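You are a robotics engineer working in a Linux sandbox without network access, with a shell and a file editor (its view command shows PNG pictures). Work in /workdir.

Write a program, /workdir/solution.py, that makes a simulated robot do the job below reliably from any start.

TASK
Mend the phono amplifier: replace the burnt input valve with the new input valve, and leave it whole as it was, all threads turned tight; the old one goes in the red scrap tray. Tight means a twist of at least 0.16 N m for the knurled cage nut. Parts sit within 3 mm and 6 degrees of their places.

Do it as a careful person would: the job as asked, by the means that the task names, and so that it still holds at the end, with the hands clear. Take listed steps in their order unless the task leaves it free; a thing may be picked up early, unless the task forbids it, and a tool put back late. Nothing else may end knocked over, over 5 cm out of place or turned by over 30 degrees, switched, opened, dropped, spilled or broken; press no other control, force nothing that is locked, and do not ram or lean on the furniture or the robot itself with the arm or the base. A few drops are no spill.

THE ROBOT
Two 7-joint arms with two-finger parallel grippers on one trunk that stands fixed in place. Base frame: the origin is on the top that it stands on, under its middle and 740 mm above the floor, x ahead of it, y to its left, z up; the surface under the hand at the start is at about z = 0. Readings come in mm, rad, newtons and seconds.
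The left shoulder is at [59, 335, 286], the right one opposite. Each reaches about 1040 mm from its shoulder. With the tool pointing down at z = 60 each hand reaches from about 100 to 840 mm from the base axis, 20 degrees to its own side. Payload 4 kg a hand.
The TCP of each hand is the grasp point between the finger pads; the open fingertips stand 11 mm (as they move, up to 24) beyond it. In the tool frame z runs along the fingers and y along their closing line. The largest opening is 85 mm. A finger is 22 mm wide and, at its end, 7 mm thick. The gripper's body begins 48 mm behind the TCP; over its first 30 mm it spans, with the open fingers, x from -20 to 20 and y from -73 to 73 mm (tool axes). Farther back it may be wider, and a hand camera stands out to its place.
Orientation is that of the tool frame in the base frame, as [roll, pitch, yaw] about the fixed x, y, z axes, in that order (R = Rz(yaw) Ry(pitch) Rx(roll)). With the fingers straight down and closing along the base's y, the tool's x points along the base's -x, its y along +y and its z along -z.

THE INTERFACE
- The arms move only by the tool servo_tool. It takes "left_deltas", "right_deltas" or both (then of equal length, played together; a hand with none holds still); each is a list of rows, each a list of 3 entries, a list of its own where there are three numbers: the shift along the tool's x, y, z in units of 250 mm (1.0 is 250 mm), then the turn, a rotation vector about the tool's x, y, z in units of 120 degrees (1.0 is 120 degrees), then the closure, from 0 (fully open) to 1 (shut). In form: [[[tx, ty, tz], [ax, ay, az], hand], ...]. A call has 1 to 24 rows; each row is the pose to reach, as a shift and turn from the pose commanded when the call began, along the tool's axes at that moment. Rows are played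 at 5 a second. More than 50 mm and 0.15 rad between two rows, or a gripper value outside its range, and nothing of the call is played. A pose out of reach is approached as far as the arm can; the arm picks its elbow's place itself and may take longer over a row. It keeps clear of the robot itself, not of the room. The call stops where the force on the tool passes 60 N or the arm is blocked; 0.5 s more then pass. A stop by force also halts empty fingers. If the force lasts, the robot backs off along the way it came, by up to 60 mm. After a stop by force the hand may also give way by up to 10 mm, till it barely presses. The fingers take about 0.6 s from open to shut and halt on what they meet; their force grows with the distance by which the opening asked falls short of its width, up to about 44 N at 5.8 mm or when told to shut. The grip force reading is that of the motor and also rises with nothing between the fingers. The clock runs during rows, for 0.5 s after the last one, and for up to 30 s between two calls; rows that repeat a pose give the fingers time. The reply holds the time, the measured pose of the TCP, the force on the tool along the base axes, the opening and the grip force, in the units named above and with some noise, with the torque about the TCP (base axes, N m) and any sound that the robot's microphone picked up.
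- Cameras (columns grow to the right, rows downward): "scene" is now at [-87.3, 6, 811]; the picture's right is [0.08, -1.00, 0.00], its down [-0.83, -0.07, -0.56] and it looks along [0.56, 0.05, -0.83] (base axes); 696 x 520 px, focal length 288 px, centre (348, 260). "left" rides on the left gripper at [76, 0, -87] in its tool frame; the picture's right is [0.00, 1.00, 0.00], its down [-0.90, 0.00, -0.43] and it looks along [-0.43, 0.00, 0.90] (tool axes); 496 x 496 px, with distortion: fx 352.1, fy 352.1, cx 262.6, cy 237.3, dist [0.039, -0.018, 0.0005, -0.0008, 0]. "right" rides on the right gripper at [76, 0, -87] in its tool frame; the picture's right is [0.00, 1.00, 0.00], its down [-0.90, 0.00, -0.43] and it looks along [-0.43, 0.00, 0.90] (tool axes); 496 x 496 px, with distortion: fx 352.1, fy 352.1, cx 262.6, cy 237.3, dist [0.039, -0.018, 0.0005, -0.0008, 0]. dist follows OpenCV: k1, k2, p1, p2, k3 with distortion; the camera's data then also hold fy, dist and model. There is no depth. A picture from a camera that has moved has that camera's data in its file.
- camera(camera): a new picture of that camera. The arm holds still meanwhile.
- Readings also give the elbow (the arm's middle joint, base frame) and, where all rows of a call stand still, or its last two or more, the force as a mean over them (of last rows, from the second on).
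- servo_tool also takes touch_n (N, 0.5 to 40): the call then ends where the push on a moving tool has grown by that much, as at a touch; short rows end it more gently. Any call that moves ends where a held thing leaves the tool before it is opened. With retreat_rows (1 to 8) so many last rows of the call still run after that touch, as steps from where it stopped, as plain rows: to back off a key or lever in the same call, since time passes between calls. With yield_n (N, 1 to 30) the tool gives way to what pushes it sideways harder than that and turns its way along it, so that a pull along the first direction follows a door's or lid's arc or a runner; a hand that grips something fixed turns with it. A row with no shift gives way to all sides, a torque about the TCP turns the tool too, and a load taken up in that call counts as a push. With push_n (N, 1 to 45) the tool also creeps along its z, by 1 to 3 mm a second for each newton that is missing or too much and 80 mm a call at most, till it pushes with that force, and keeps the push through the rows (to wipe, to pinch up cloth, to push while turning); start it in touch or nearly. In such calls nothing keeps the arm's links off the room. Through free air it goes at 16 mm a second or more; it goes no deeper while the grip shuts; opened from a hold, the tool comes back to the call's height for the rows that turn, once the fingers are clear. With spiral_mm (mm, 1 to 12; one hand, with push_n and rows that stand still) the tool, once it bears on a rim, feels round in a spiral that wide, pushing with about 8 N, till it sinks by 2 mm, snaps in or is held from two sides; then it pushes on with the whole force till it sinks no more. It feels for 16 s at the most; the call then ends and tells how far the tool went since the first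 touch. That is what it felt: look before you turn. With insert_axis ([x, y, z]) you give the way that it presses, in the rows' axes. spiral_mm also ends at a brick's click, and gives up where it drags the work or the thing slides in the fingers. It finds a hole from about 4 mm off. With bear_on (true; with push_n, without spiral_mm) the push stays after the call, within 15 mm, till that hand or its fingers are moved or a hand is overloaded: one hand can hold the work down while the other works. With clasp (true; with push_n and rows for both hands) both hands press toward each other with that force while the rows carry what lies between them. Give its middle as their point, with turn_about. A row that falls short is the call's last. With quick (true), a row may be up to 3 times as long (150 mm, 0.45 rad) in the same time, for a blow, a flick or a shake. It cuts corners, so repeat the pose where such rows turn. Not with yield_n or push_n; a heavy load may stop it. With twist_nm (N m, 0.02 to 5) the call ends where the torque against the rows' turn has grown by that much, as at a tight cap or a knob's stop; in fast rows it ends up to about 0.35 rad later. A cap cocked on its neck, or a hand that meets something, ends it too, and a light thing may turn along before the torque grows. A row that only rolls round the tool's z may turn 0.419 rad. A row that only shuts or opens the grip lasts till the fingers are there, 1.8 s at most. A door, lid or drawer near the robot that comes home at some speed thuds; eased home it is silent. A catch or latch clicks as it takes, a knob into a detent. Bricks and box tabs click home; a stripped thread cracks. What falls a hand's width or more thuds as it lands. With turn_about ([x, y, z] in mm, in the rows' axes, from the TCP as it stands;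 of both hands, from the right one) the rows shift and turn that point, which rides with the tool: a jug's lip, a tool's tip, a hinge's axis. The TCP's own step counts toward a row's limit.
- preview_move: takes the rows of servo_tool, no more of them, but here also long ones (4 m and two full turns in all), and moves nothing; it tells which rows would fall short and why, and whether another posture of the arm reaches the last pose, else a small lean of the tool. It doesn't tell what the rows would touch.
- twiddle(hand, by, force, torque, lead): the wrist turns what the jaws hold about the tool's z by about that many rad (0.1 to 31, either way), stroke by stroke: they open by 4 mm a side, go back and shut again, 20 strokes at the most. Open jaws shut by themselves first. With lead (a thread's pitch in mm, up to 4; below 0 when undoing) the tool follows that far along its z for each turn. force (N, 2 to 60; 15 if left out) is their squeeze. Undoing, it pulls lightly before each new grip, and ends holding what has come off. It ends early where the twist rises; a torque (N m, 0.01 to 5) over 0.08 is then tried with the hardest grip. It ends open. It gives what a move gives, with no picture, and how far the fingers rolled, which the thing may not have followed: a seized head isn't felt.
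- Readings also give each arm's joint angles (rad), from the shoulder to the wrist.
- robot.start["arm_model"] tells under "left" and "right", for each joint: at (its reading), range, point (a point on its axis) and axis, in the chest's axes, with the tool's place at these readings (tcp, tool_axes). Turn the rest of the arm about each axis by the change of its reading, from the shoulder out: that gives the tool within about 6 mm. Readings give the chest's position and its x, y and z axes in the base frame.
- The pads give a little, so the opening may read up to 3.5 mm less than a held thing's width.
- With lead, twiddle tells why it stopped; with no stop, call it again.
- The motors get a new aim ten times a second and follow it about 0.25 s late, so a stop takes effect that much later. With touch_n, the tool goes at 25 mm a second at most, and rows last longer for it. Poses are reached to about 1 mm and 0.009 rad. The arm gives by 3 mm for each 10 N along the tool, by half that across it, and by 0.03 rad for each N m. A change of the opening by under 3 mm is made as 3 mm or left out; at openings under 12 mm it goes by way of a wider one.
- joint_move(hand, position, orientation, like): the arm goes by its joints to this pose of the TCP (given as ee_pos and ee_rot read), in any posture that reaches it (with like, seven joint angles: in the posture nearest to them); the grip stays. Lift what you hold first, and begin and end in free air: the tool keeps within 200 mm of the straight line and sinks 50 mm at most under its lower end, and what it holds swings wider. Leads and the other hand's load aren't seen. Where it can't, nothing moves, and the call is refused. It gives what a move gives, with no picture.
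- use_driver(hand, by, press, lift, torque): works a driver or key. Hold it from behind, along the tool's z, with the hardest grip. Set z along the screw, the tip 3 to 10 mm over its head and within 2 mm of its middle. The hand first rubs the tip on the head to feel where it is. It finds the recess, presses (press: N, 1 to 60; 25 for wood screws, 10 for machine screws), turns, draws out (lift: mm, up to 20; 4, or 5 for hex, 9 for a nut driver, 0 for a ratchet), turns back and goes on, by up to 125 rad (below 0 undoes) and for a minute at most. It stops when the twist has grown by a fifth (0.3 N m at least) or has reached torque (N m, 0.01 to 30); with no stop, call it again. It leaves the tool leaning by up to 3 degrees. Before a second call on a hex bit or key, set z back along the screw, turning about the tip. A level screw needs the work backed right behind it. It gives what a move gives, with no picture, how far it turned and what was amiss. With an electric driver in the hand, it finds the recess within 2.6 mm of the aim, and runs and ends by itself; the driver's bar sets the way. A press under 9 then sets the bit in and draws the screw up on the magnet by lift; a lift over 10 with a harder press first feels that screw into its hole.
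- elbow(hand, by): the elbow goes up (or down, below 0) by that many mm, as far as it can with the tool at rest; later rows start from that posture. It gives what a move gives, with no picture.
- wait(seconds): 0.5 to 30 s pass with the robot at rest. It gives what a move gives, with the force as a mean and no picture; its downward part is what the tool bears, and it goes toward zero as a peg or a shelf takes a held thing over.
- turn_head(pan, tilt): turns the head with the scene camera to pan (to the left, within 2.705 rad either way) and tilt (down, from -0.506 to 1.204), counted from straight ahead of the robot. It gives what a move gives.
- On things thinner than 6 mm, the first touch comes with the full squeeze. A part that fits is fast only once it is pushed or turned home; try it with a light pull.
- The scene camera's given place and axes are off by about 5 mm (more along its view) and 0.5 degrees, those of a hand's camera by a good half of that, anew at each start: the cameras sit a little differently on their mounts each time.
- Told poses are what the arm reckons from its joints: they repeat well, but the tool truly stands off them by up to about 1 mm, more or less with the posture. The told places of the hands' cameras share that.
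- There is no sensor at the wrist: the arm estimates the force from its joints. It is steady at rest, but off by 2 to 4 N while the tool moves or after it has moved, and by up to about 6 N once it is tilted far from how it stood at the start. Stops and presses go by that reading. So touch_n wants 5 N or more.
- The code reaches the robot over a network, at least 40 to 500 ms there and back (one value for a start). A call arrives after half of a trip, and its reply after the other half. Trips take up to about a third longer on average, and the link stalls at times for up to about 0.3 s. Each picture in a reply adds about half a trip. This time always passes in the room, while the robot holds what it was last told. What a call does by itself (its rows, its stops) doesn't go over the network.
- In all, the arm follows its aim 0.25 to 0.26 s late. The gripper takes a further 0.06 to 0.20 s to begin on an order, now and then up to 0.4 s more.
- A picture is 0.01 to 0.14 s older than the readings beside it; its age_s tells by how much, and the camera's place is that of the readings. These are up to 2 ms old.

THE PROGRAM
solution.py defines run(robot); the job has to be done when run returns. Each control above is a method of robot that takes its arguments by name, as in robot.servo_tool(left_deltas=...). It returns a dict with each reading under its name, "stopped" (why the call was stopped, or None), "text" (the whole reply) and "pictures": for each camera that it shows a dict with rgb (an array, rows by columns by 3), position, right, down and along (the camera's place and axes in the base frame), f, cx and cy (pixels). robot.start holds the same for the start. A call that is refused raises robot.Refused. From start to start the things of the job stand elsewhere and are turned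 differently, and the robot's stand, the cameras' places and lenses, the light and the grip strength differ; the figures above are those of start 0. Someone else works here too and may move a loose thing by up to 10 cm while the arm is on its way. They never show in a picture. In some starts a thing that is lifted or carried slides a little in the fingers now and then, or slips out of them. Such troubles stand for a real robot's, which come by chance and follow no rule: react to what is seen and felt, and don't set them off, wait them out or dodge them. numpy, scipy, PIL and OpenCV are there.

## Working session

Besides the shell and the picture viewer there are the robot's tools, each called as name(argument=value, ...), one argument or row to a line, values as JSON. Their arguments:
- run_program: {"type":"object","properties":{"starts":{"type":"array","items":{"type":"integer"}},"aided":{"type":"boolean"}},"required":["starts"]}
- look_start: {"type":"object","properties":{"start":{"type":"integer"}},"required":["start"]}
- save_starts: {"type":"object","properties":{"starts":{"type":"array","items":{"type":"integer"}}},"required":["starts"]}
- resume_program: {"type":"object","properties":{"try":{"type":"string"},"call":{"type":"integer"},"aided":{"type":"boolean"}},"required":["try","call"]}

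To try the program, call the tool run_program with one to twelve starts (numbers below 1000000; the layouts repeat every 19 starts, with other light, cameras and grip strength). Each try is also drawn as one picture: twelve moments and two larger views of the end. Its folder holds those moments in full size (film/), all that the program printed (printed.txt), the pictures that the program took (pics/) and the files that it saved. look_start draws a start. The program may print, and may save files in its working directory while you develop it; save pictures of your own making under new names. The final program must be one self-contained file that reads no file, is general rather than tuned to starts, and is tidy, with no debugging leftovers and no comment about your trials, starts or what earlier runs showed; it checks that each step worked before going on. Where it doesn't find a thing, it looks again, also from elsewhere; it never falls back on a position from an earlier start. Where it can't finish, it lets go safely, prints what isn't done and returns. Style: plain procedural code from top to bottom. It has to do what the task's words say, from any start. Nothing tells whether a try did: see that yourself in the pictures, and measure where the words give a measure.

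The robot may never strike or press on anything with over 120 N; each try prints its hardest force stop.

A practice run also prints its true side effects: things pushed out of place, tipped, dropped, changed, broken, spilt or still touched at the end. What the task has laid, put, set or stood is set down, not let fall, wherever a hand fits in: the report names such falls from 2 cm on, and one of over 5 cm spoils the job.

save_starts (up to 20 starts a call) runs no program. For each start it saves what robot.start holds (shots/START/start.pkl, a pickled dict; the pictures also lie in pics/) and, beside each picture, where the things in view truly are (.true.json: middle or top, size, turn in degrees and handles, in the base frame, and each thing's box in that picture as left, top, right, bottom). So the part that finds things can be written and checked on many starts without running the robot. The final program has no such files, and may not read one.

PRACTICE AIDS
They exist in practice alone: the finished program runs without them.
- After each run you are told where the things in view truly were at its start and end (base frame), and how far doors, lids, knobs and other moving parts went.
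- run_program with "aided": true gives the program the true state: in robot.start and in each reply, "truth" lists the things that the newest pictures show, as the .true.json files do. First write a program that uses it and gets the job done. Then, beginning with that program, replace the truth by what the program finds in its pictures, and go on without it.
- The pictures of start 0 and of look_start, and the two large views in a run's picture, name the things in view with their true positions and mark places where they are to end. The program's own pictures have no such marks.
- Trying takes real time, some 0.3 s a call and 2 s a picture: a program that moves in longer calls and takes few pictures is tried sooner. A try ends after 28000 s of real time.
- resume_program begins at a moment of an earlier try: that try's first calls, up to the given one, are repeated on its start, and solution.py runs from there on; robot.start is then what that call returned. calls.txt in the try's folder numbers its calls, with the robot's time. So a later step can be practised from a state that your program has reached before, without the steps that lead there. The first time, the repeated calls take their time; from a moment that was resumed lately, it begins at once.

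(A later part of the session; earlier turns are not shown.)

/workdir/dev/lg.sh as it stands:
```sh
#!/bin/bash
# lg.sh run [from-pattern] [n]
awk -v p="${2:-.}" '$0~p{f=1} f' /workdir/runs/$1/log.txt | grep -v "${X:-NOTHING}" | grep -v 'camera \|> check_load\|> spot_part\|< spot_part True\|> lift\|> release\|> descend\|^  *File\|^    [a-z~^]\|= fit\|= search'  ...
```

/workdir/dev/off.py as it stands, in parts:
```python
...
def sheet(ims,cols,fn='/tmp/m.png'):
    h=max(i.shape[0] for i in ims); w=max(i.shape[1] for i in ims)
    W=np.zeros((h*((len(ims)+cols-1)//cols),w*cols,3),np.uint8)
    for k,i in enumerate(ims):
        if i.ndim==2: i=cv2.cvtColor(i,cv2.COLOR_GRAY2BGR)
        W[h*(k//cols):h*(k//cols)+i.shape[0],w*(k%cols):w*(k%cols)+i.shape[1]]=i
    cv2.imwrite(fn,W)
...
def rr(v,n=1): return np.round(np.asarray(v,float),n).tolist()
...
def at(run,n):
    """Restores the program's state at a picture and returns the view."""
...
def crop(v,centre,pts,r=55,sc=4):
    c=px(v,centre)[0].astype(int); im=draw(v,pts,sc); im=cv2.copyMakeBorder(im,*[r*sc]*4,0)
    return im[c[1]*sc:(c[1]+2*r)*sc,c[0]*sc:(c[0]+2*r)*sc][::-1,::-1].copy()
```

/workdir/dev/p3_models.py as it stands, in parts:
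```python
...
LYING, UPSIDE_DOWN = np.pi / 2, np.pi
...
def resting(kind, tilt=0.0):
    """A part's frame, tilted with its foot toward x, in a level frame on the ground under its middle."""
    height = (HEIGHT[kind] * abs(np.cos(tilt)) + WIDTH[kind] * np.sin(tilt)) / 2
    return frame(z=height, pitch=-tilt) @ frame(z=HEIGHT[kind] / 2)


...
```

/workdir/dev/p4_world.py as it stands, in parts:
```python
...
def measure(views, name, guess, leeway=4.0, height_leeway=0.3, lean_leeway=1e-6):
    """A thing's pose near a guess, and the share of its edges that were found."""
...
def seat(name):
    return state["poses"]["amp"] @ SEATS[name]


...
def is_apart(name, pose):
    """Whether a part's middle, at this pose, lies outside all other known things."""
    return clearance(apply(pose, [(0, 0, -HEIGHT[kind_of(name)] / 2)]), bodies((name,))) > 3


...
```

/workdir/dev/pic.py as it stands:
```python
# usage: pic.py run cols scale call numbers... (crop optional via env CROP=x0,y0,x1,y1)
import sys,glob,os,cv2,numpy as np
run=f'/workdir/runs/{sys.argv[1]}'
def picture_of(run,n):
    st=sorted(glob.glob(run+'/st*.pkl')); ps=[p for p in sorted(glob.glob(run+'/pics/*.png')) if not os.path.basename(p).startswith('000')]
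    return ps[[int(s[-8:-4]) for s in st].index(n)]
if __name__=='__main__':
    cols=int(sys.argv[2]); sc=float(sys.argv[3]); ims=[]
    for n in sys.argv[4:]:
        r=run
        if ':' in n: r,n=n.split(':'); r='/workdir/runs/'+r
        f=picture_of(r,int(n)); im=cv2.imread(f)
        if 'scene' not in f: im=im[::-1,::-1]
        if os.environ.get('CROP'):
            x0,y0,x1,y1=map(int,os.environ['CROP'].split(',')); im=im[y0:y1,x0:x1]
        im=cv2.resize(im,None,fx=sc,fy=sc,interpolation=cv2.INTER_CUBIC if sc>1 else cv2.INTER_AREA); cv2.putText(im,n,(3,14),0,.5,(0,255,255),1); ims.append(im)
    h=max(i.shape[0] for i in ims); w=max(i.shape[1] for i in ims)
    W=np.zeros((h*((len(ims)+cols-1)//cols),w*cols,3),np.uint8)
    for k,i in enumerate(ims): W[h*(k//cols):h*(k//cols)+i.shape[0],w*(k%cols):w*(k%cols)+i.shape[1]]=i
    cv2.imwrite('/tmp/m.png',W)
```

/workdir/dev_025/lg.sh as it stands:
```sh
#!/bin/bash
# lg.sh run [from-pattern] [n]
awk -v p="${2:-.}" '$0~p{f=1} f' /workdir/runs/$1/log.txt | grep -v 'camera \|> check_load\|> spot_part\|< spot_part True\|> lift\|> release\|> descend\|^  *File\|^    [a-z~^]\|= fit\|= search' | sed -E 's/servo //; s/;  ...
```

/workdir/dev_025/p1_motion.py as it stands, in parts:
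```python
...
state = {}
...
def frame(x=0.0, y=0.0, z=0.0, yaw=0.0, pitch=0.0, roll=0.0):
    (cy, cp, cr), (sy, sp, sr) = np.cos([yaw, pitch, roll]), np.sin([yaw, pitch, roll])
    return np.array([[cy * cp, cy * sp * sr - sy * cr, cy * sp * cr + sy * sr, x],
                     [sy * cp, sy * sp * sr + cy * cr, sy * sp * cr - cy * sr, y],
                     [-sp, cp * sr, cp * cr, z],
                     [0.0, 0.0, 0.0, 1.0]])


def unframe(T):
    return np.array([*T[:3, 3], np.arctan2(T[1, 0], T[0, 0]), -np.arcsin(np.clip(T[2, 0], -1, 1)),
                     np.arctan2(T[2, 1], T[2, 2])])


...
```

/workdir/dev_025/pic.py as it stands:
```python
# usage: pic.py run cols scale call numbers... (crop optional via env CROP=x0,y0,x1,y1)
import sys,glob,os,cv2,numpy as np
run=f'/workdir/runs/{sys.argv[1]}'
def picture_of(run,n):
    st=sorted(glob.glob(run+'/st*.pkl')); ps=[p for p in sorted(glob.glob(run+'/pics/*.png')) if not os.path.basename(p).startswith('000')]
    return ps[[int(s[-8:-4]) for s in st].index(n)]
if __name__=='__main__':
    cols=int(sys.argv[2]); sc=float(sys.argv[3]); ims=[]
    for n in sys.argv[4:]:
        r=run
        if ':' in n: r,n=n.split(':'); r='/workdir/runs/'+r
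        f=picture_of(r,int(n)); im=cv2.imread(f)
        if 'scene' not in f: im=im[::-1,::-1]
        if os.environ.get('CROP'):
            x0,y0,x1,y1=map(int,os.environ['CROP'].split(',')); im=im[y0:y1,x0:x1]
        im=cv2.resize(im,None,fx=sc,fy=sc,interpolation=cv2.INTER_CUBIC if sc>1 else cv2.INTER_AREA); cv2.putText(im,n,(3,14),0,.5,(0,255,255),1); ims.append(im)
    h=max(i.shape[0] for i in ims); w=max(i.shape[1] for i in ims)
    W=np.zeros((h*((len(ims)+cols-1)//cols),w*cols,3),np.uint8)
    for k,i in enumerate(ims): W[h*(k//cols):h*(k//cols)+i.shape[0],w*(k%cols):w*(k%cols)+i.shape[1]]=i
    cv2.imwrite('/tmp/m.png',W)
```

View /workdir/runs/028_start65/film.png

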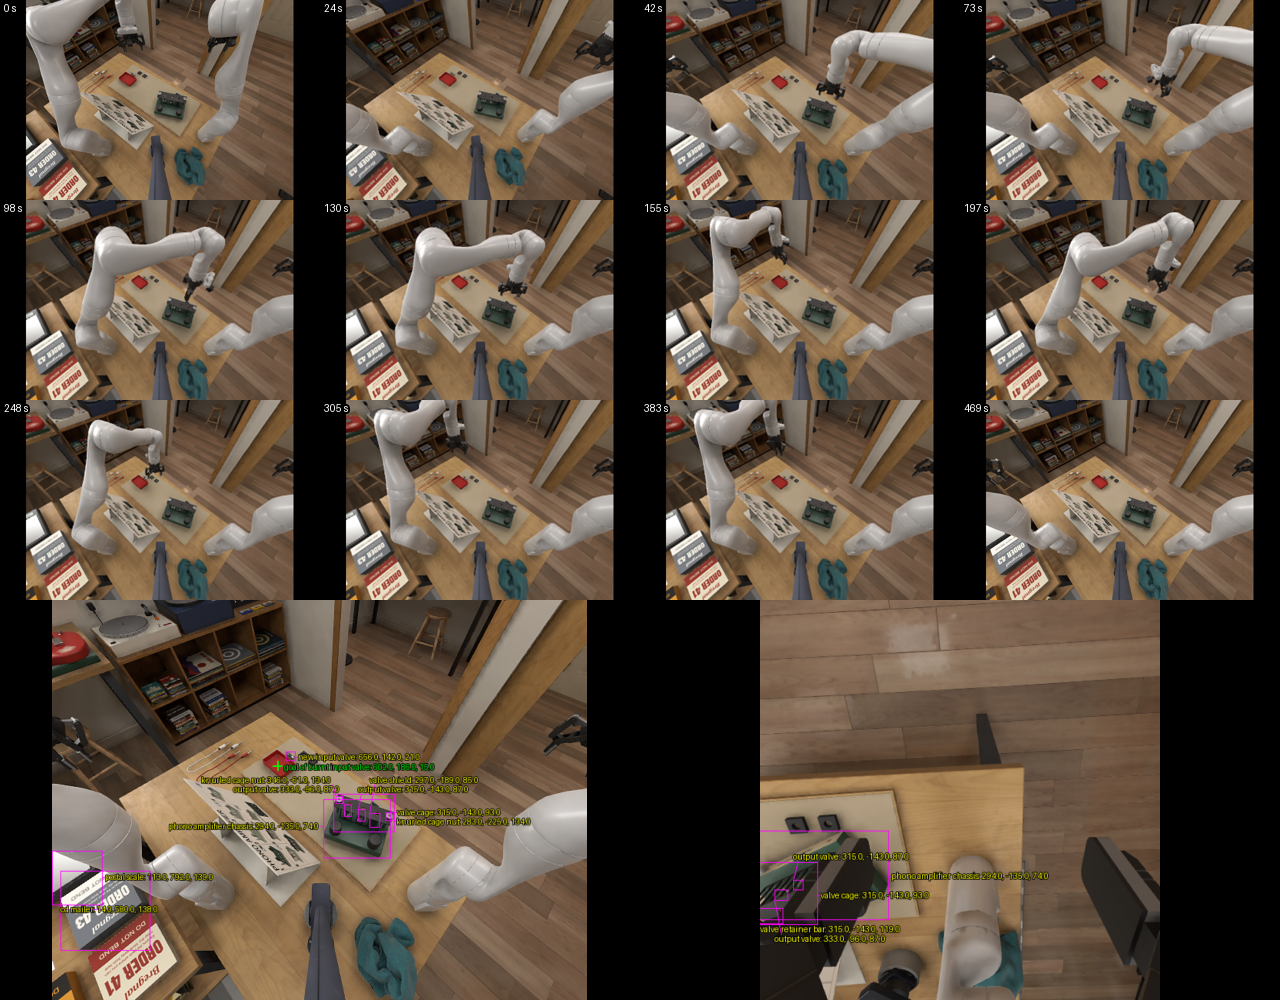

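```bash
cd /workdir/dev; python pic.py 028_start65 2 1.2 87 89; grep -n "choose_grip new\|touch" ../runs/028_start65/log.txt | cut -c1-170 | head -20; for r in $(ls -d ../runs/*_start{8,27,46} 2>/dev/null); do echo $r; grep -h -m2 -A6 "> grasp new valve" $r/log.txt 2>/dev/null | cut -c1-190 | head -8; done | tail -50
```

```text
111: = choose_grip new valve None  
112: = choose_grip new valve (left,[15.9, 0.0, -26.0][-63.4, 90.0, 116.6])  
122:   #88 t176 servo l 4 {'touch_n': 9} [656.2, 141.9, 57.1][-133.4, -0.1, -0.3] F [1.1, -0.2, 0.0] Tz 0.05 w 26.5 g 0.0 q [0.1, -0.1, -1.1] el33 ["stopped in row 4 (lef
155: = choose_grip new valve None  
156: = choose_grip new valve (left,[15.9, 0.0, -26.0][-63.4, 90.0, 116.6])  
169:   #114 t215 servo l 4 {'touch_n': 9} [656.2, 142.2, 57.0][-133.2, 0.2, 0.0] F [0.0, 0.6, 0.7] Tz 0.11 w 26.8 g 0.8 q [0.0, -0.0, -1.1] el34 ["stopped in row 4 (left 
202: = choose_grip new valve None  
203: = choose_grip new valve (left,[15.9, 0.0, -26.0][-63.4, 90.0, 116.6])  
216:   #140 t255 servo l 4 {'touch_n': 9} [656.2, 142.1, 57.1][-133.5, -0.1, -0.2] F [-0.4, -1.1, 0.3] Tz -0.06 w 26.5 g 0.5 q [0.0, -0.0, -1.1] el33 ["stopped in row 4 (
249: = choose_grip new valve None  
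250: = choose_grip new valve (left,[15.9, 0.0, -26.0][-63.4, 90.0, 116.6])  
263:   #166 t295 servo l 4 {'touch_n': 9} [655.7, 141.5, 57.1][-133.6, 0.2, -0.1] F [1.2, -0.4, 1.4] Tz 0.04 w 26.8 g 0.1 q [0.0, -0.0, -1.1] el34 ["stopped in row 4 (lef
296: = choose_grip new valve None  
297: = choose_grip new valve (left,[15.9, 0.0, -26.0][-63.4, 90.0, 116.6])  
310:   #192 t334 servo l 4 {'touch_n': 9} [655.5, 142.0, 57.2][-133.7, 0.1, 0.0] F [0.4, -0.1, 1.0] Tz -0.06 w 25.9 g 0.5 q [0.0, -0.0, -1.1] el34 ["stopped in row 4 (lef
343: = choose_grip new valve None  
344: = choose_grip new valve (left,[15.9, 0.0, -26.0][-63.4, 90.0, 116.6])  
357:   #218 t374 servo l 4 {'touch_n': 9} [655.7, 142.7, 57.5][-132.7, -0.1, 0.1] F [0.6, 0.0, 0.6] Tz 0.0 w 26.8 g 0.4 q [0.0, -0.0, -1.1] el34 ["stopped in row 4 (left 
390: = choose_grip new valve None  
391: = choose_grip new valve (left,[15.9, 0.0, -26.0][-63.4, 90.0, 116.6])  
../runs/010_start8
../runs/018_start27
  > grasp new valve left [15.9, 0.0, -26.0][-63.4, 90.0, 116.6]
   #40 t90 servo l 2  [656.0, 141.9, 91.9][-133.3, 0.2, -0.1] F [0.6, 0.6, 0.8] Tz -0.21 w 26.0 g 0.0 q [0.2, -0.1, -1.0] el36 
   #41 camera left
   > spot_part (view) new valve
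    = search ((1.01,[652.5, 140.0, 0.0][45.0, -0.0, 0.0])) 
    = search ((1.02,[652.8, 140.4, 0.0][46.5, -0.0, 0.0])) 
    = match_lying new valve [634.9, 121.5, 21.2][46.5, -90.0, 0.0] 
--
../runs/020_start27
../runs/021_start27
../runs/022_start46
  > grasp new valve left [15.9, 0.0, -26.0][-63.4, 90.0, 116.6]
   #87 t185 servo l 2  [656.3, 141.8, 92.4][-136.3, 0.4, -0.0] F [0.2, 0.6, -0.4] Tz -0.01 w 25.9 g 0.1 q [0.1, -0.0, -1.0] el36 
   #88 t186 servo l 1  [654.9, 141.4, 92.0][-136.9, -0.4, -0.0] F [0.5, 1.0, 0.1] Tz -0.05 w 25.9 g 0.0 q [0.1, -0.1, -1.0] el36 
   #89 camera left
   > spot_part (view) new valve
    = search ((0.82,[654.8, 140.9, 0.0][45.0, -0.0, 0.0])) 
    = search ((0.83,[654.1, 140.9, 0.0][46.5, -0.0, 0.0])) 
--
../runs/025_start46
  > grasp new valve left [15.9, 0.0, -26.0][-63.4, 90.0, 116.6]
   #87 t184 servo l 2  [656.3, 142.0, 92.2][-136.5, -0.2, 0.0] F [0.7, 1.4, -0.6] Tz 0.02 w 25.9 g 0.1 q [0.1, -0.1, -1.0] el36 
   #88 t185 servo l 1  [656.4, 142.1, 92.5][-136.4, 0.1, -0.3] F [1.7, 0.6, -0.4] Tz 0.02 w 25.9 g 0.1 q [0.1, -0.0, -1.0] el36 
   #89 camera left
   > spot_part (view) new valve
    = search ((0.84,[654.4, 140.5, 0.0][45.0, -0.0, 0.0])) 
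    = search ((0.85,[654.8, 140.8, 0.0][45.0, -0.0, 0.0])) 
--
```

View /tmp/m.png

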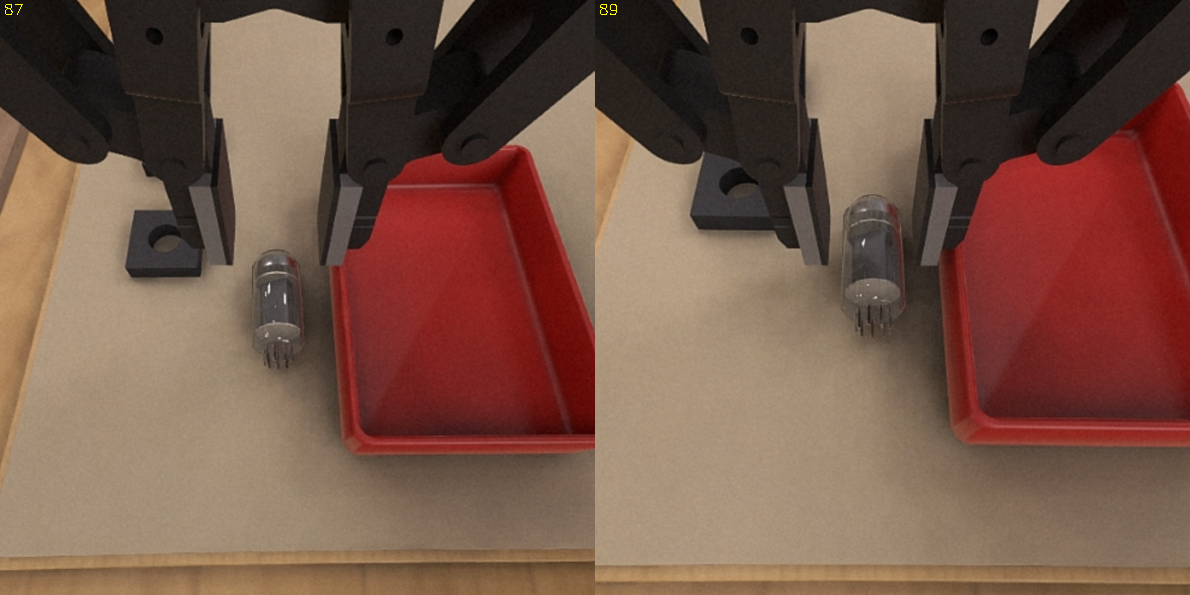

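```bash
cd /workdir/dev; for r in 018_start27 022_start46 025_start46; do echo $r; W=200 ./lg.sh $r "> grasp new valve" 14; done; sed -n 1,75p p2_vision.py | grep -n "def gripper_boxes" -A22; grep -n "def gripper_boxes" -A18 p2_vision.py; grep -n "def clearance" -A14 p2_vision.py; grep -n "def skin" -A14 p2_vision.py
```

```text
018_start27
  > grasp new valve left [15.9,0,-26][-63.4,90,116.6]
   #40 t90 l 2  [656,141.9,91.9][-133.3,0.2,-0.1] F [0.6,0.6,0.8] Tz -0.21 w 26.0 g 0.0 q [0.2,-0.1,-1] el36 
    = match_lying new valve [634.9,121.5,21.2][46.5,-90,0] 
   #42 t93 l 4 {'touch_n': 9} [653.2,140.1,35.8][-133.4,0.2,-0.2] F [0.8,1.4,1.2] Tz 0.03 w 26.0 g 0.0 q [0.2,-0.1,-1] el32 
    = match_lying new valve [632.4,121,21.2][45,-90,0] 
   #44 t94 l 1  [653.4,140.5,36.3][-133.5,0,0.1] F [1.3,1.8,0.8] Tz 0.03 w 20.8 g 41.9 q [0.2,-0.2,-1] el32 
  < grasp [14.7,0,-25.5][-63.4,90,116.6]
  #45 t96 l 6  [653.4,140.6,61.2][-133.5,0,0.1] F [-0.2,0.3,0.9] Tz 0.0 w 20.8 g 42.1 q [0.2,-0.1,-1] el34 
 = choose_spot new valve left [497.6,-46.7,21.2][-43.8,-90,0] cpu3.9
 > set_down [497.6,-46.7,21.2][-43.8,-90,0]
  #47 t103 l 8  [591,46.1,80.9][-175.4,0.2,0.2] F [-0.3,0.2,0.7] Tz -0.16 w 20.8 g 41.9 q [0,0,-0.6] el39 
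  #48 t105 l 8  [515.2,-65,80.8][136.3,-0.1,0] F [1,1.2,-0.6] Tz -0.12 w 20.8 g 41.6 q [-0.2,0.2,-0.1] el38 
  #49 t106 l 1  [516.6,-64.5,61.6][136.4,-0.1,-0.1] F [0.3,1.9,0.2] Tz -0.06 w 20.8 g 41.8 q [-0.2,0.2,-0.1] el36 
   #51 t109 l 13 {'touch_n': 6} [516.8,-64.7,36.2][135.9,-0.1,-0.1] F [-0.3,0.4,1.4] Tz -0.2 w 20.8 g 41.4 q [-0.2,0.2,-0.1] el34 ["stop 11 touch"]
022_start46
  > grasp new valve left [15.9,0,-26][-63.4,90,116.6]
   #87 t185 l 2  [656.3,141.8,92.4][-136.3,0.4,0] F [0.2,0.6,-0.4] Tz -0.01 w 25.9 g 0.1 q [0.1,0,-1] el36 
   #88 t186 l 1  [654.9,141.4,92][-136.9,-0.4,0] F [0.5,1,0.1] Tz -0.05 w 25.9 g 0.0 q [0.1,-0.1,-1] el36 
    = match_lying new valve [637.5,123.4,21.2][46.5,-90,0] 
   #90 t190 l 4 {'touch_n': 9} [655.9,141.7,36.5][-133.2,0.3,0] F [-0.9,0,-0.1] Tz 0.16 w 25.9 g 0.0 q [0.1,-0.1,-1.1] el32 
    = match_lying new valve [637,123.1,21.2][46.5,-90,0] 
   #92 t193 l 1  [655.8,141.6,37.1][-133.2,0.3,0] F [-0.5,0.3,0.1] Tz 0.07 w 20.7 g 43.8 q [0.1,-0.1,-1.1] el32 
  < grasp [15.7,0,-26][-63.4,90,116.6]
  #93 t195 l 6  [655.7,141.6,62.5][-133.2,0.3,0.1] F [-0.7,-0.1,-0.3] Tz -0.03 w 20.7 g 43.7 q [0.1,-0.1,-1.1] el34 
 = choose_spot new valve left [498.5,-46.9,21.2][-43.7,-90,0] cpu2.8
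 > set_down [498.5,-46.9,21.2][-43.7,-90,0]
  #95 t200 l 2  [655.5,141.9,102][-133.2,0.3,0] F [0,0.3,0] Tz -0.09 w 20.7 g 44.0 q [0.1,-0.1,-1.1] el37 
  #96 t202 joint l 0  [590.9,46.4,102][-175,0.1,-0.2] F [0.2,-0.6,0.1] Tz -0.01 w 20.7 g 43.8 q [0,0,-0.6] el40 
  #97 t205 joint l 0  [517,-65.3,102.2][136.1,-0.1,0.1] F [-0.5,-0.4,-0.4] Tz 0.03 w 20.7 g 43.9 q [0,0,0.1] el40 
025_start46
  > grasp new valve left [15.9,0,-26][-63.4,90,116.6]
   #87 t184 l 2  [656.3,142,92.2][-136.5,-0.2,0] F [0.7,1.4,-0.6] Tz 0.02 w 25.9 g 0.1 q [0.1,-0.1,-1] el36 
   #88 t185 l 1  [656.4,142.1,92.5][-136.4,0.1,-0.3] F [1.7,0.6,-0.4] Tz 0.02 w 25.9 g 0.1 q [0.1,0,-1] el36 
    = match_lying new valve [638.1,124.2,21.2][45,-90,0] 
   #90 t189 l 4 {'touch_n': 9} [657.1,142.5,36.6][-135.1,0,0.2] F [-1.1,0,0.8] Tz 0.19 w 25.9 g 0.0 q [0.1,-0.1,-1] el32 
    = match_lying new valve [637.7,123.9,21.2][46.5,-90,0] 
   #92 t191 l 1  [657.2,142.4,37.1][-135.1,0,0.3] F [-1.3,-0.3,0.7] Tz 0.18 w 20.7 g 43.4 q [0.1,-0.1,-1] el32 
  < grasp [15.9,0,-26.5][-63.4,90,116.6]
  #93 t194 l 6  [656.9,142.6,61.8][-135.1,0,0.3] F [0.3,-0.9,0.5] Tz -0.04 w 20.7 g 43.6 q [0.1,-0.1,-1.1] el34 
 = choose_spot new valve left [498.4,-47.2,21.3][114.6,-90,-158.4] cpu2.9
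 > set_down [498.4,-47.2,21.3][114.6,-90,-158.4]
  #95 t198 l 2  [657.1,142,102.5][-135.1,0,0.3] F [0.3,0,-1.2] Tz -0.08 w 20.7 g 44.0 q [0.1,-0.1,-1.1] el37 
  #96 t201 joint l 0  [586.7,38.2,101.8][-179.4,0.1,0.1] F [1.8,-0.5,0.5] Tz -0.05 w 20.7 g 43.2 q [0,0,-0.5] el40 
  #97 t204 joint l 0  [518,-65.5,101.4][136.5,0,-0.1] F [-0.7,-0.1,0.2] Tz 0.09 w 20.7 g 43.4 q [0,0,0] el39 
11:def gripper_boxes(width):
12-    """The gripper's shape in the tool frame: its body and the two jointed fingers."""
13-    tip = tip_reach(width)
14-    crank = np.arccos((width / 2 - 5.0) / 57.1) - 0.983
15-    elbow = np.array([30.6 + 31.8 * np.cos(crank), -83 + 31.8 * np.sin(crank)])
16-    knuckle = np.array([width / 2 + 25.6, tip - 51])
17-    boxes = [box(EYE, (-20, 20), (-40, 40), (-80, -48)), box(EYE, (-38, 38), (-45, 45), (-160, -78))]
18-    for side in (EYE, frame(yaw=np.pi)):
19-        boxes.append(box(side, (-11, 11), (width / 2, width / 2 + 7), (tip - 38, tip)))
20-        for a, b, thick, wide in (((width / 2 + 4, tip - 8), (width / 2 + 10, tip - 40), 4, 8),
21-                                  ((width / 2 + 8, tip - 38), knuckle, 8, 14), (knuckle, elbow, 7, 14),
22-                                  ((width / 2 + 8, tip - 42), (12.7, -77), 8, 20), (elbow, (30, -83), 8, 14)):
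23-            dy, dz = np.subtract(b, a)
24-            link = side @ frame(0, *a, roll=np.arctan2(dz, dy))
25-            boxes.append(box(link, (-wide, wide), (-thick, np.hypot(dy, dz) + thick), (-thick, thick)))
26-    return boxes
27-
28-
29-def skin(boxes):
30-    """Points along all the edges of some boxes."""
31-    points = []
32-    for pose, half in boxes:
33-        ticks = [np.linspace(-1, 1, int(h / max(4.0, half.min() / 2)) + 2) for h in half]
11:def gripper_boxes(width):
12-    """The gripper's shape in the tool frame: its body and the two jointed fingers."""
13-    tip = tip_reach(width)
14-    crank = np.arccos((width / 2 - 5.0) / 57.1) - 0.983
15-    elbow = np.array([30.6 + 31.8 * np.cos(crank), -83 + 31.8 * np.sin(crank)])
16-    knuckle = np.array([width / 2 + 25.6, tip - 51])
17-    boxes = [box(EYE, (-20, 20), (-40, 40), (-80, -48)), box(EYE, (-38, 38), (-45, 45), (-160, -78))]
18-    for side in (EYE, frame(yaw=np.pi)):
19-        boxes.append(box(side, (-11, 11), (width / 2, width / 2 + 7), (tip - 38, tip)))
20-        for a, b, thick, wide in (((width / 2 + 4, tip - 8), (width / 2 + 10, tip - 40), 4, 8),
21-                                  ((width / 2 + 8, tip - 38), knuckle, 8, 14), (knuckle, elbow, 7, 14),
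22-                                  ((width / 2 + 8, tip - 42), (12.7, -77), 8, 20), (elbow, (30, -83), 8, 14)):
23-            dy, dz = np.subtract(b, a)
24-            link = side @ frame(0, *a, roll=np.arctan2(dz, dy))
25-            boxes.append(box(link, (-wide, wide), (-thick, np.hypot(dy, dz) + thick), (-thick, thick)))
26-    return boxes
27-
28-
29-def skin(boxes):
39:def clearance(points, boxes):
40-    """The least distance from the points to the boxes; below 0 inside one."""
41-    poses, halves = np.array([b[0] for b in boxes]), np.array([b[1] for b in boxes])
42-    outside = np.abs((points - poses[:, None, :3, 3]) @ poses[:, :3, :3]) - halves[:, None]
43-    return float((np.linalg.norm(np.maximum(outside, 0), axis=2) + np.minimum(outside.max(axis=2), 0)).min())
44-
45-
46-def hidden(points, eye, boxes, margin=0.0):
47-    """Which points lie behind or inside one of the boxes, seen from the eye."""
48-    covered = np.zeros(len(points), bool)
49-    for pose, half in boxes:
50-        start = apply(inverse(pose), eye)
51-        rays = apply(inverse(pose), points) - start + 1e-9
52-        near, far = (-half - margin - start) / rays, (half + margin - start) / rays
53-        enter, leave = np.minimum(near, far).max(axis=1), np.maximum(near, far).min(axis=1)
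29:def skin(boxes):
30-    """Points along all the edges of some boxes."""
31-    points = []
32-    for pose, half in boxes:
33-        ticks = [np.linspace(-1, 1, int(h / max(4.0, half.min() / 2)) + 2) for h in half]
34-        grid = np.array(np.meshgrid(*ticks)).reshape(3, -1).T
35-        points.append(apply(pose, grid[(np.abs(grid) == 1).sum(axis=1) >= 2] * half))
36-    return np.vstack(points)
37-
38-
39-def clearance(points, boxes):
40-    """The least distance from the points to the boxes; below 0 inside one."""
41-    poses, halves = np.array([b[0] for b in boxes]), np.array([b[1] for b in boxes])
42-    outside = np.abs((points - poses[:, None, :3, 3]) @ poses[:, :3, :3]) - halves[:, None]
43-    return float((np.linalg.norm(np.maximum(outside, 0), axis=2) + np.minimum(outside.max(axis=2), 0)).min())
```

```bash
cd /workdir/dev; grep -n "@@\|best_match\|likely_places\|match_standing\|camera\|match_seated" ../runs/027_start42/log.txt | sed 's/\.0//g; s/, /,/g' | cut -c1-170 | awk '/@@ drop/{f=1} f' | head -32; echo; grep -n "@@\|best_match\|likely_places\|match_standing\|camera\|match_seated" ../runs/027_start55/log.txt | sed 's/\.0//g; s/, /,/g' | cut -c1-170 | awk '/f02/{f=1} f' | head -44; cat off.py
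```

```text
155:@@ drop first nut f00 [([-132,-38,134],[-64,-23],180),([-12,60,134],[89,0],0)]
165:  #118 camera right
169:  #122 camera right
173:  #126 camera right
177:  #130 camera right
187: #135 camera right
191: = match_seated first nut None  
192: = best_match first nut None cpu3.3 q0.92
195: = likely_places first nut ([386.8,-297.4,18.2],[167.9,-83.4,18.2],[326.6,-224.7,18.2]) cpu1.7 
199:  #138 camera right
203:  #142 camera right
207:  #146 camera right
211:  #150 camera right
223: #157 camera right
227: = match_seated first nut None  
228: = best_match first nut None cpu4 q0.96
231: = likely_places first nut ([169.2,-84.6,18.2],[383.7,-297.2,18.2],[766.2,-58.7,18.2]) cpu1.8 
235: #161 camera right
238: #164 camera right
240: = best_match first nut None  q0.26
241: = match_standing first nut None  
246:  #168 camera right
250:  #172 camera right
254:  #176 camera right
258:  #180 camera right
268: #185 camera right
272: = match_seated first nut None  
273: = best_match first nut None cpu3.6 q0.95
276: = likely_places first nut ([524.6,-61,59.2],[177.9,-93.5,18.2],[155.4,-70.6,18.2]) cpu1.8 
279: #188 camera right
283: #192 camera right
287: #196 camera right

1108:@@ drop second nut f02 [([26,-25,59],[33,40],180),([182,56,22],[200,96],90)]
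1117:  #643 camera left
1121:  #647 camera left
1125:  #651 camera left
1129:  #655 camera left
1139: #660 camera left
1143: = match_seated second nut None  
1144: = best_match second nut None cpu4 q0.27
1147: = likely_places second nut ([511.4,146.9,18.2],[90.4,-297.3,18.2],[403.5,268.5,18.2]) cpu1.8 
1151: #664 camera left
1155: #668 camera left
1158: = best_match second nut None  q0.40
1159: = match_standing second nut None  
1164:  #672 camera left
1168:  #676 camera left
1172:  #680 camera left
1176:  #684 camera left
1186: #689 camera left
1190: = match_seated second nut None  
1191: = best_match second nut None cpu4.5 q0.34
1194: = likely_places second nut ([508.1,140.4,18.2],[93.6,-293.4,18.2],[857.9,125.5,18.2]) cpu2.1 
1198: #693 camera left
1202: #697 camera left
1205: = best_match second nut None  q0.45
1206: = match_standing second nut None  
1210: #701 camera left
1213: #704 camera left
1215: = best_match second nut None  q0.28
1216: = match_standing second nut None  
1221:  #708 camera left
1225:  #712 camera left
1229:  #716 camera left
1233:  #720 camera left
1243: #725 camera left
1247: = match_seated second nut None  
1248: = best_match second nut None cpu4.2 q0.29
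1251: = likely_places second nut ([514.3,146.5,18.2],[433.9,300,18.2],[363.6,228.8,18.2]) cpu2.1 
1255: #729 camera left
1259: #733 camera left
1262: = best_match second nut None  q0.40
1263: = match_standing second nut None  
1264:@@ trouble not seen
1273:  #739 camera left
1277:  #743 camera left
import sys,glob,pickle,json,os
import numpy as np, cv2
_d='/workdir/dev'
for _p in sorted(glob.glob(_d+'/p[0-9]_*.py')): exec(compile(open(_p).read(),_p,'exec'))
state['mount']={k:np.eye(4) for k in ('scene','left','right')}
STARTS=[1,2,3,4,5,6,8,9,10,13,15,16]
def load(f,width=None):
    b=f[:-4]; rgb=cv2.imread(b+'.png')[:,:,::-1]
    if os.path.exists(b+'.pkl'):
        d=pickle.load(open(b+'.pkl','rb')); P=d['pic']; r=d['r']; cam=os.path.basename(b).split('_')[1]
    else:
        P=json.load(open(b+'.json')); P={k:(np.array(v) if isinstance(v,list) else v) for k,v in P.items()}; r={}; cam=b.split('_')[-1]
    P['rgb']=rgb
    v=make_view(cam,P,width or r.get(cam+'_width',85)); v['r']=r; v['raw']=rgb.copy(); v['name']=b
    return v
def T_(v,name,k=0):
    L=[t for t in v['r'].get('truth',[]) if t['name']==name and 'centre' in t]
    return L[k] if len(L)>k else None
def TF(t,z=0): return frame(*t['centre'][:2],z,np.radians(t['yaw']))
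def px(v,pts): return to_pixels(v,apply(inverse(camera_pose(v)),np.atleast_2d(pts)))
def draw(v,pts,sc=2,img=None,col=(0,255,255)):
    if img is None: img=cv2.resize(v['raw'][:,:,::-1],None,fx=sc,fy=sc,interpolation=cv2.INTER_CUBIC)
    for p in px(v,pts): cv2.circle(img,tuple(int(x) for x in np.round(((p+.5)*sc-.5)*16)),12,col,-1,cv2.LINE_AA,4)
    return img
def sheet(ims,cols,fn='/tmp/m.png'):
    h=max(i.shape[0] for i in ims); w=max(i.shape[1] for i in ims)
    W=np.zeros((h*((len(ims)+cols-1)//cols),w*cols,3),np.uint8)
    for k,i in enumerate(ims):
        if i.ndim==2: i=cv2.cvtColor(i,cv2.COLOR_GRAY2BGR)
        W[h*(k//cols):h*(k//cols)+i.shape[0],w*(k%cols):w*(k%cols)+i.shape[1]]=i
    cv2.imwrite(fn,W)
def u8(rgb): return np.ascontiguousarray((np.clip(rgb,0,1)*255).astype(np.uint8)[:,:,::-1])
def rr(v,n=1): return np.round(np.asarray(v,float),n).tolist()
def TS(s,name):
    for f in sorted(glob.glob(f'{_d}/../runs/010_start{s}/s*.pkl')):
        for t in pickle.load(open(f,'rb'))['r']['truth']:
            if t['name']==name and 'centre' in t: return t
def at(run,n):
    """Restores the program's state at a picture and returns the view."""
    run=f'/workdir/runs/{run}'
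    st=sorted(glob.glob(run+'/st*.pkl')); ps=[p for p in sorted(glob.glob(run+'/pics/*.png')) if not os.path.basename(p).startswith('000')]
    k=[int(s[-8:-4]) for s in st].index(n); d=pickle.load(open(st[k],'rb')); state.update(d); state.setdefault('skins',{})
    cam=d['camera']; v=load(ps[k],d['width'].get(cam,85)); v['truth']=d['truth']; v['load']=[]
    if cam!='scene':
        state['tool'][cam]=v['told']@inverse(CAMERA_MOUNT); v['load']=placed(tool(cam),load_boxes(cam))
    return v
def crop(v,centre,pts,r=55,sc=4):
    c=px(v,centre)[0].astype(int); im=draw(v,pts,sc); im=cv2.copyMakeBorder(im,*[r*sc]*4,0)
    return im[c[1]*sc:(c[1]+2*r)*sc,c[0]*sc:(c[0]+2*r)*sc][::-1,::-1].copy()
```

```bash
cd /workdir/dev; cat > /tmp/t80.py <<'E'
exec(open('/workdir/dev/off.py').read())
ims=[]
for run,ns,c in (('027_start42',(118,122,126,135),(533,-83,134)),('027_start55',(664,668,693,697),(513,142,22))):
    for n in ns:
        v=at(run,n)
        try: ims.append(crop(v,np.array(c,float),[c],40,4))
        except Exception as e: print(e)
sheet([i for i in ims if i.size],4)
vs=[at('027_start42',n) for n in (118,122,126,130)]
p=frame(533,-83,128)@resting('nut',UPSIDE_DOWN)
for g in (p,frame(3,0)@p,frame(0,5)@p,frame(533,-83,128)@resting('nut',0)):
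    a=measure(vs,'first nut',g,4.5); b=measure(vs,'first nut',a[0],1.5); print(rr(unframe(a[0])[:3]),round(a[1],2),rr(unframe(b[0])[:3]),round(b[1],2))
print([ (t['centre'],t['tilt'],t['yaw']) for t in at('027_start55',664)['truth'] if 'nut' in t['name']])
E
python /tmp/t80.py
```

```text
[533.1, -82.2, 128.2] 0.93 [533.2, -82.2, 128.4] 0.95
[533.1, -82.2, 128.2] 0.93 [533.2, -82.2, 128.4] 0.96
[533.1, -82.2, 128.2] 0.92 [533.2, -82.2, 128.4] 0.96
[533.7, -81.8, 140.0] 0.6 [533.7, -81.9, 139.7] 0.65
[([464.0, -27.0, 59.0], 180, -66.0), ([513.0, 142.0, 22.0], 90, 99.0)]
```

View /tmp/m.png

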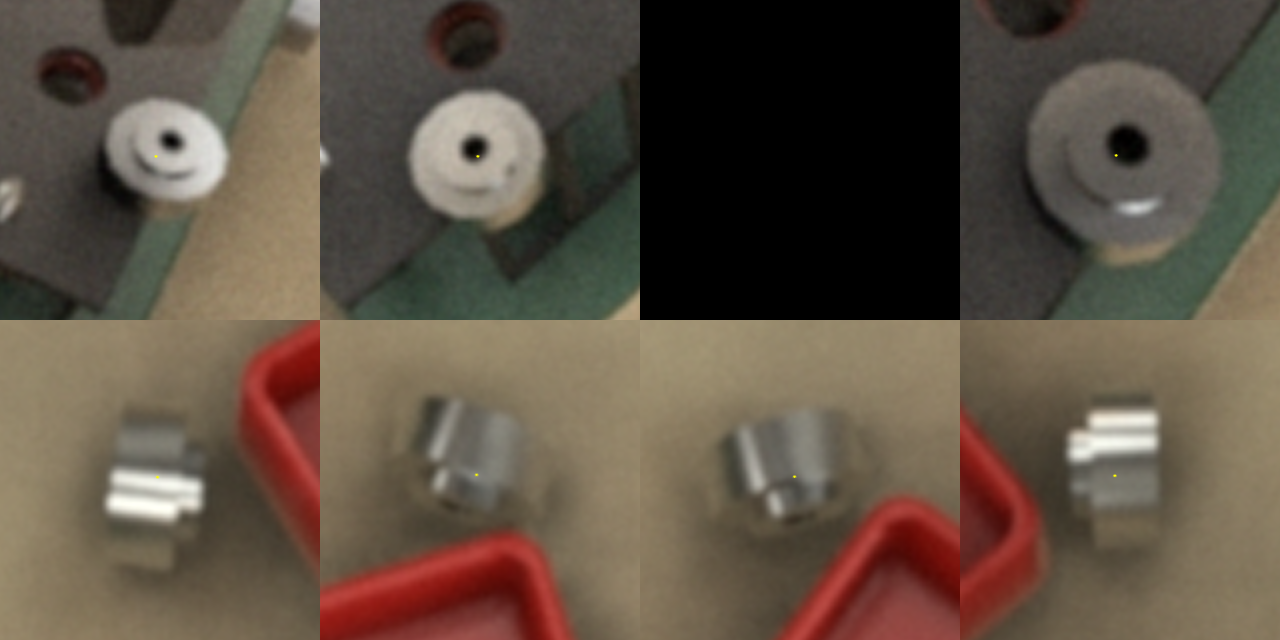

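```bash
cd /workdir/dev; cat > /tmp/t81.py <<'E'
exec(open('/workdir/dev/off.py').read())
vs=[at('027_start42',n) for n in (118,122,126,130)]
print(list(state['poses']),state['seated'])
name='first nut'
for x in (-72,-60):
  for y in (-18,):
    for tilt in (0,UPSIDE_DOWN):
        g=seat('cage')@frame(x,y)@resting('nut',tilt)
        a=measure(vs,name,g,4.5); b=measure(vs,name,a[0],1.5); print(rr(unframe(g)[:3]),rr(unframe(a[0])[:3]),round(a[1],2),rr(unframe(b[0])[:3]),round(b[1],2),is_apart(name,b[0]))
E
python /tmp/t81.py; sed -n 75,261p p2_vision.py
```

```text
['tray', 'amp', 'cage', 'bar', 'shield', 'second nut', 'burnt valve', '0 block', '1 block', '2 block', '3 block', 'new valve'] {'bar', 'burnt valve', 'shield', 'cage', 'second nut'}
[539.2, -89.9, 140.2] [538.0, -91.3, 140.2] 0.25 [536.8, -91.8, 140.2] 0.3 True
[539.2, -89.9, 128.0] [536.3, -90.8, 128.0] 0.24 [535.8, -90.9, 128.0] 0.27 True
[527.6, -86.8, 140.2] [525.3, -85.8, 140.2] 0.29 [525.0, -85.4, 140.2] 0.3 True
[527.6, -86.8, 128.0] [526.1, -85.5, 128.1] 0.25 [525.7, -85.2, 128.1] 0.26 True
def to_pixels(view, points):
    """Pixel places of points given in the camera's frame; far outside for those out of its field."""
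    x, y = (points[:, :2] / np.maximum(points[:, 2:], 1e-3)).T
    r2 = np.minimum(x * x + y * y, 2.5)
    k1, k2, p1, p2, k3 = view["dist"]
    radial = 1 + r2 * (k1 + r2 * (k2 + r2 * k3))
    bent = np.column_stack([x * radial + 2 * p1 * x * y + p2 * (r2 + 2 * x * x),
                            y * radial + p1 * (r2 + 2 * y * y) + 2 * p2 * x * y])
    return np.clip(bent * view["focus"] + view["centre"], -3000, 3000)


def visible(view, points, boxes=(), lift=0.0):
    """Which points the picture shows; lift raises them toward the eye, off the faces that they lie on."""
    pose = camera_pose(view)
    eye, pixels = pose[:3, 3], to_pixels(view, apply(inverse(pose), points))
    seen = np.all((pixels > 3) & (pixels < np.array(view["lab"].shape[1::-1]) - 4), axis=1)
    sight = eye - points[seen]
    lifted = points[seen] + lift * sight / np.linalg.norm(sight, axis=1, keepdims=True)
    seen[seen] = ~(hidden(points[seen], eye, view["fingers"], 0.5) | hidden(lifted, eye, [*boxes, *view["load"]], 1.5))
    return seen


def sample(image, pixels):
    return cv2.remap(image, pixels.astype(np.float32), None, cv2.INTER_LINEAR, borderMode=cv2.BORDER_REPLICATE)


def flatten(view, T, half, cell, boxes=()):
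    """The picture's tint redrawn on the xy plane of T (columns along x, rows along y), and which cells it shows."""
    x, y = np.meshgrid(*[np.arange(-round(h / cell), round(h / cell) + 1) * cell for h in half])
    points = apply(T, np.column_stack([x.ravel(), y.ravel(), np.zeros(x.size)]))
    pixels = to_pixels(view, apply(inverse(camera_pose(view)), points))
    return sample(view["tint"], pixels.reshape(*x.shape, 2)), visible(view, points, boxes).reshape(x.shape)


def segment(a, b, spacing=3.0):
    """Edge samples, each a point and the edge's direction."""
    a, b = np.array(a, float), np.array(b, float)
    length = np.linalg.norm(b - a)
    count = max(2, int(length / spacing))
    return np.hstack([a + np.outer((np.arange(count) + 0.5) / count, b - a), np.tile((b - a) / length, (count, 1))])


def rectangle(x, y, z, spacing=3.0):
    corners = [(x[0], y[0], z), (x[1], y[0], z), (x[1], y[1], z), (x[0], y[1], z)]
    return np.vstack([segment(corners[i - 1], corners[i], spacing) for i in range(4)])


def circle(x, y, z, radius, spacing=2.0):
    count = max(12, int(2 * np.pi * radius / spacing))
    angle = np.arange(count) * 2 * np.pi / count
    c, s, zero = np.cos(angle), np.sin(angle), np.zeros(count)
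    return np.column_stack([x + radius * c, y + radius * s, z + zero, -s, c, zero])


def rounded(edges, eye, fillet):
    """The part of a top face's rounded border that stands out against what lies behind it."""
    outward, up = np.cross(edges[:, 3:], [0, 0, 1]), np.array([0, 0, 1])
    sight = np.column_stack([((eye - edges[:, :3]) * outward).sum(axis=1), eye[2] - edges[:, 2]])
    sight /= np.linalg.norm(sight, axis=1, keepdims=True)
    points = edges[:, :3] + fillet * ((sight[:, 1:] - 1) * outward - (sight[:, :1] + 1) * up)
    return np.hstack([points, edges[:, 3:]])[sight[:, 0] < -0.02]


def flanks(x, y, z, radius, eye, spacing=2.0):
    """The two outline edges of an upright cylinder."""
    toward, distance = np.arctan2(eye[1] - y, eye[0] - x), np.hypot(eye[0] - x, eye[1] - y)
    if distance < 1.3 * radius:
        return np.zeros((0, 6))
    angles = toward + np.array([-1, 1]) * np.arccos(radius / distance)
    return np.vstack([segment((x + radius * np.cos(a), y + radius * np.sin(a), z[0]),
                              (x + radius * np.cos(a), y + radius * np.sin(a), z[1]), spacing) for a in angles])


def near_half(z, radius, eye):
    """The side of a ring round the z axis that faces the eye."""
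    ring = circle(0, 0, z, radius, 1.5)
    return ring[ring[:, :2] @ eye[:2] > radius ** 2]


def dome(z, radius, eye):
    """The outline of a half ball that stands on the height z."""
    x, y, height = eye - [0, 0, z]
    distance = np.linalg.norm([x, y, height])
    facing = frame(0, 0, z, np.arctan2(y, x), np.arccos(height / distance))
    ring = circle(0, 0, radius ** 2 / distance, radius * np.sqrt(max(1 - (radius / distance) ** 2, 0)), 1.5)
    ring = np.hstack([apply(facing, ring[:, :3]), ring[:, 3:] @ facing[:3, :3].T])
    return ring[ring[:, 2] > z]


def edge_offsets(view, pixels, normals, reach):
    """How far along its normal each sample finds the clearest edge nearby, and how clear that is."""
    steps = np.arange(-reach - 1.5, reach + 1.6, 0.5)
    line = pixels[:, None] + steps[:, None] * normals[:, None]
    along = (normals[:, ::-1] * [1, -1])[:, None]
    profile = sum(sample(view["lab"], line + k * along) for k in (-1, 0, 1)) / 3
    slope = np.linalg.norm((profile[:, 2:] - profile[:, :-2]) * [1, 1.5, 1.5], axis=2)
    before, here, after = slope[:, :-2], slope[:, 1:-1], slope[:, 2:]
    merit = np.sqrt(here) * ((here >= before) & (here > after)) * np.exp(-0.5 * (steps[2:-2] / reach) ** 2)
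    index = np.arange(len(pixels)), merit.argmax(axis=1)
    shift = 0.25 * (before - after)[index] / np.minimum((before - 2 * here + after)[index], -1e-6)
    strength = here[index] * (merit[index] > 0)
    return steps[2:-2][index[1]] + np.clip(shift, -0.25, 0.25), strength ** 2 / (strength ** 2 + 2.0 ** 2)


def fit(items, spread, reaches=(6, 4, 3, 2, 1.5, 1.5)):
    """Finds the parameters that lay model edges on the pictures' edges.

    Each item is (view, edges, function from the parameters to the model's pose in the camera's frame).
    Returns the parameters and the share of the samples that found their edge."""
    values, spread = np.zeros(len(spread)), np.array(spread, float)
    items = [item for item in items if len(item[1])]
    if not items:
        return values, 0.0
    for reach in reaches:
        rows, offsets, weights = [], [], []
        for view, edges, pose_of in items:
            pixels = to_pixels(view, apply(pose_of(values), edges[:, :3]))
            tangents = to_pixels(view, apply(pose_of(values), edges[:, :3] + 0.1 * edges[:, 3:])) - pixels
            normals = tangents[:, ::-1] * [1, -1] / (np.linalg.norm(tangents, axis=1, keepdims=True) + 1e-9)
            offset, weight = edge_offsets(view, pixels, normals, reach)
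            rows.append(np.column_stack([
                ((to_pixels(view, apply(pose_of(values + step), edges[:, :3])) - pixels) * normals).sum(axis=1) * 1000
                for step in np.diag(spread / 1000)]))
            offsets.append(offset)
            weights.append(weight)
        slopes, offset, weight = np.vstack(rows), np.concatenate(offsets), np.concatenate(weights)
        step = np.zeros(len(spread))
        for _ in range(4):
            trust = weight / (1 + ((offset - slopes @ step) / (0.3 * reach)) ** 2)
            step = np.linalg.solve((slopes.T * trust) @ slopes + np.eye(len(spread)),
                                   (slopes.T * trust) @ offset - values / spread)
        values = values + step * spread
    return values, float(np.mean(weight * (np.abs(offset - slopes @ step) < 1.0)))


def shade(view, tint, colour):
    """How much of a colour each cell shows, from 0 to 1, judged against the board's own tint."""
    warm, red, _ = np.moveaxis(tint - state["board tint"][view["camera"]], -1, 0)
    grey = np.clip(-warm / 0.24, 0, 1)
    green = np.clip((-red - 0.12) / 0.1, 0, 1)
    return {"warm": np.clip(warm, -0.4, 0.4), "red": np.clip((red - 0.3) / 0.3, 0, 1), "green": green,
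            "grey": grey * (1 - green)}[colour]


def stencil(patches, yaw, cell):
    """A kernel that adds up the weighted means of patches (weight, x range, y range) turned by yaw."""
    radius = int(max(np.hypot(np.abs(x).max(), np.abs(y).max()) for _, x, y in patches) / cell) + 2
    gx, gy = np.meshgrid(*[np.arange(-radius, radius + 1, dtype=np.float32) * cell] * 2)
    u, v = gx * np.cos(yaw) + gy * np.sin(yaw), gy * np.cos(yaw) - gx * np.sin(yaw)
    kernel = np.zeros(gx.shape, np.float32)
    for weight, x, y in patches:
        inside = np.clip(np.minimum(u - x[0], x[1] - u) / cell + 0.5, 0, 1) * np.clip(
            np.minimum(v - y[0], y[1] - v) / cell + 0.5, 0, 1)
        kernel += weight * inside / inside.sum()
    return kernel


def border(weight, x, y, gap_width, band):
    """Four patches round a rectangle."""
    a, b = gap_width, gap_width + band
    return [(weight / 4, (x[0] - b, x[0] - a), y), (weight / 4, (x[1] + a, x[1] + b), y),
            (weight / 4, x, (y[0] - b, y[0] - a)), (weight / 4, x, (y[1] + a, y[1] + b))]


def mirrored(patches):
    """Shares each patch's weight with its mirror image across the x axis."""
    return [(weight / 2, x, sorted(side * np.array(y))) for weight, x, y in patches for side in (-1, 1)]


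def search(views, layers, region, half, cell, yaws, boxes=(), count=1):
    """The best places (score, pose) for a pattern of layers (height, colour, patches) in a level region."""
    maps = []
    for height, colour, _ in layers:
        total, seen = 0.0, 0.0
        for view in views:
            tint, shown = flatten(view, at_height(region, height), half, cell, boxes)
            total, seen = total + shade(view, tint, colour) * shown, seen + shown
        maps.append((total / np.maximum(seen, 1)).astype(np.float32))
    scores = np.array([sum(cv2.filter2D(image, -1, stencil(layer[2], yaw, cell), borderType=cv2.BORDER_CONSTANT)
                           for image, layer in zip(maps, layers)) for yaw in yaws])
    best, turn = scores.max(axis=0), scores.argmax(axis=0)
    peaks = np.argwhere(best == ndimage.maximum_filter(best, int(40 / cell)))
    peaks = peaks[np.argsort(-best[tuple(peaks.T)])[:count]]
    return [(float(best[i, j]), region @ frame((j - best.shape[1] // 2) * cell, (i - best.shape[0] // 2) * cell,
                                               yaw=yaws[turn[i, j]])) for i, j in peaks]
```

```bash
cd /workdir; grep -h -B1 "= match_standing" runs/027_*/log.txt | grep "best_match" | awk '{print ($5=="None"?"none":"found"), $NF}' | sort | uniq -c | awk '{printf "%s:%s x%s  ", $2,$3,$1}'; echo; grep -h "= best_match \(new\|burnt\) valve\|= best_match shield\|= best_match cage\|= best_match bar\|= best_match .* nut" runs/028_*/log.txt | awk '{k=$3" "$4; if($3=="cage"||$3=="bar"||$3=="shield")k=$3; q=substr($NF,2); a[k]=a[k]" "q} END{for(k in a) print k":"a[k]}' | while IFS=: read k v; do echo "$k: $(echo $v | tr ' ' '\n' | sort | head -8 | tr '\n' ' ') n=$(echo $v | wc -w)"; done; grep -h "!! Trouble" runs/028_*/log.txt | sort | uniq -c
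```

```text
found:q0.72 x1  found:q0.81 x1  found:q0.82 x2  found:q0.83 x1  found:q0.85 x1  found:q0.86 x2  found:q0.87 x2  found:q0.88 x2  found:q0.89 x2  found:q0.90 x1  found:q0.91 x2  found:q0.92 x3  found:q0.93 x2  found:q0.95 x2  found:q0.96 x1  none:q0.00 x2  none:q0.17 x1  none:q0.20 x1  none:q0.22 x1  none:q0.23 x2  none:q0.24 x1  none:q0.26 x2  none:q0.27 x1  none:q0.28 x1  none:q0.37 x1  none:q0.39 x1  none:q0.40 x3  none:q0.41 x1  none:q0.42 x2  none:q0.45 x1  
first nut: 0.69 0.74 0.76 0.78 0.79 0.80 0.84 0.85  n=33
new valve: 0.29 0.59 0.59 0.59 0.60 0.61 0.62 0.63  n=34
shield: 0.61 0.66 0.66 0.69 0.70 0.71 0.71 0.72  n=33
second nut: 0.83 0.84 0.84 0.85 0.85 0.85 0.86 0.86  n=33
cage: 0.85 0.85 0.85 0.87 0.87 0.88 0.88 0.89  n=33
bar: 0.91 0.92 0.93 0.93 0.94 0.95 0.95 0.95  n=33
      1     !! Trouble the new valve isn't where it was
      8    !! Trouble the fingers didn't get round the new valve
      1   !! Trouble the new valve doesn't snap in
```

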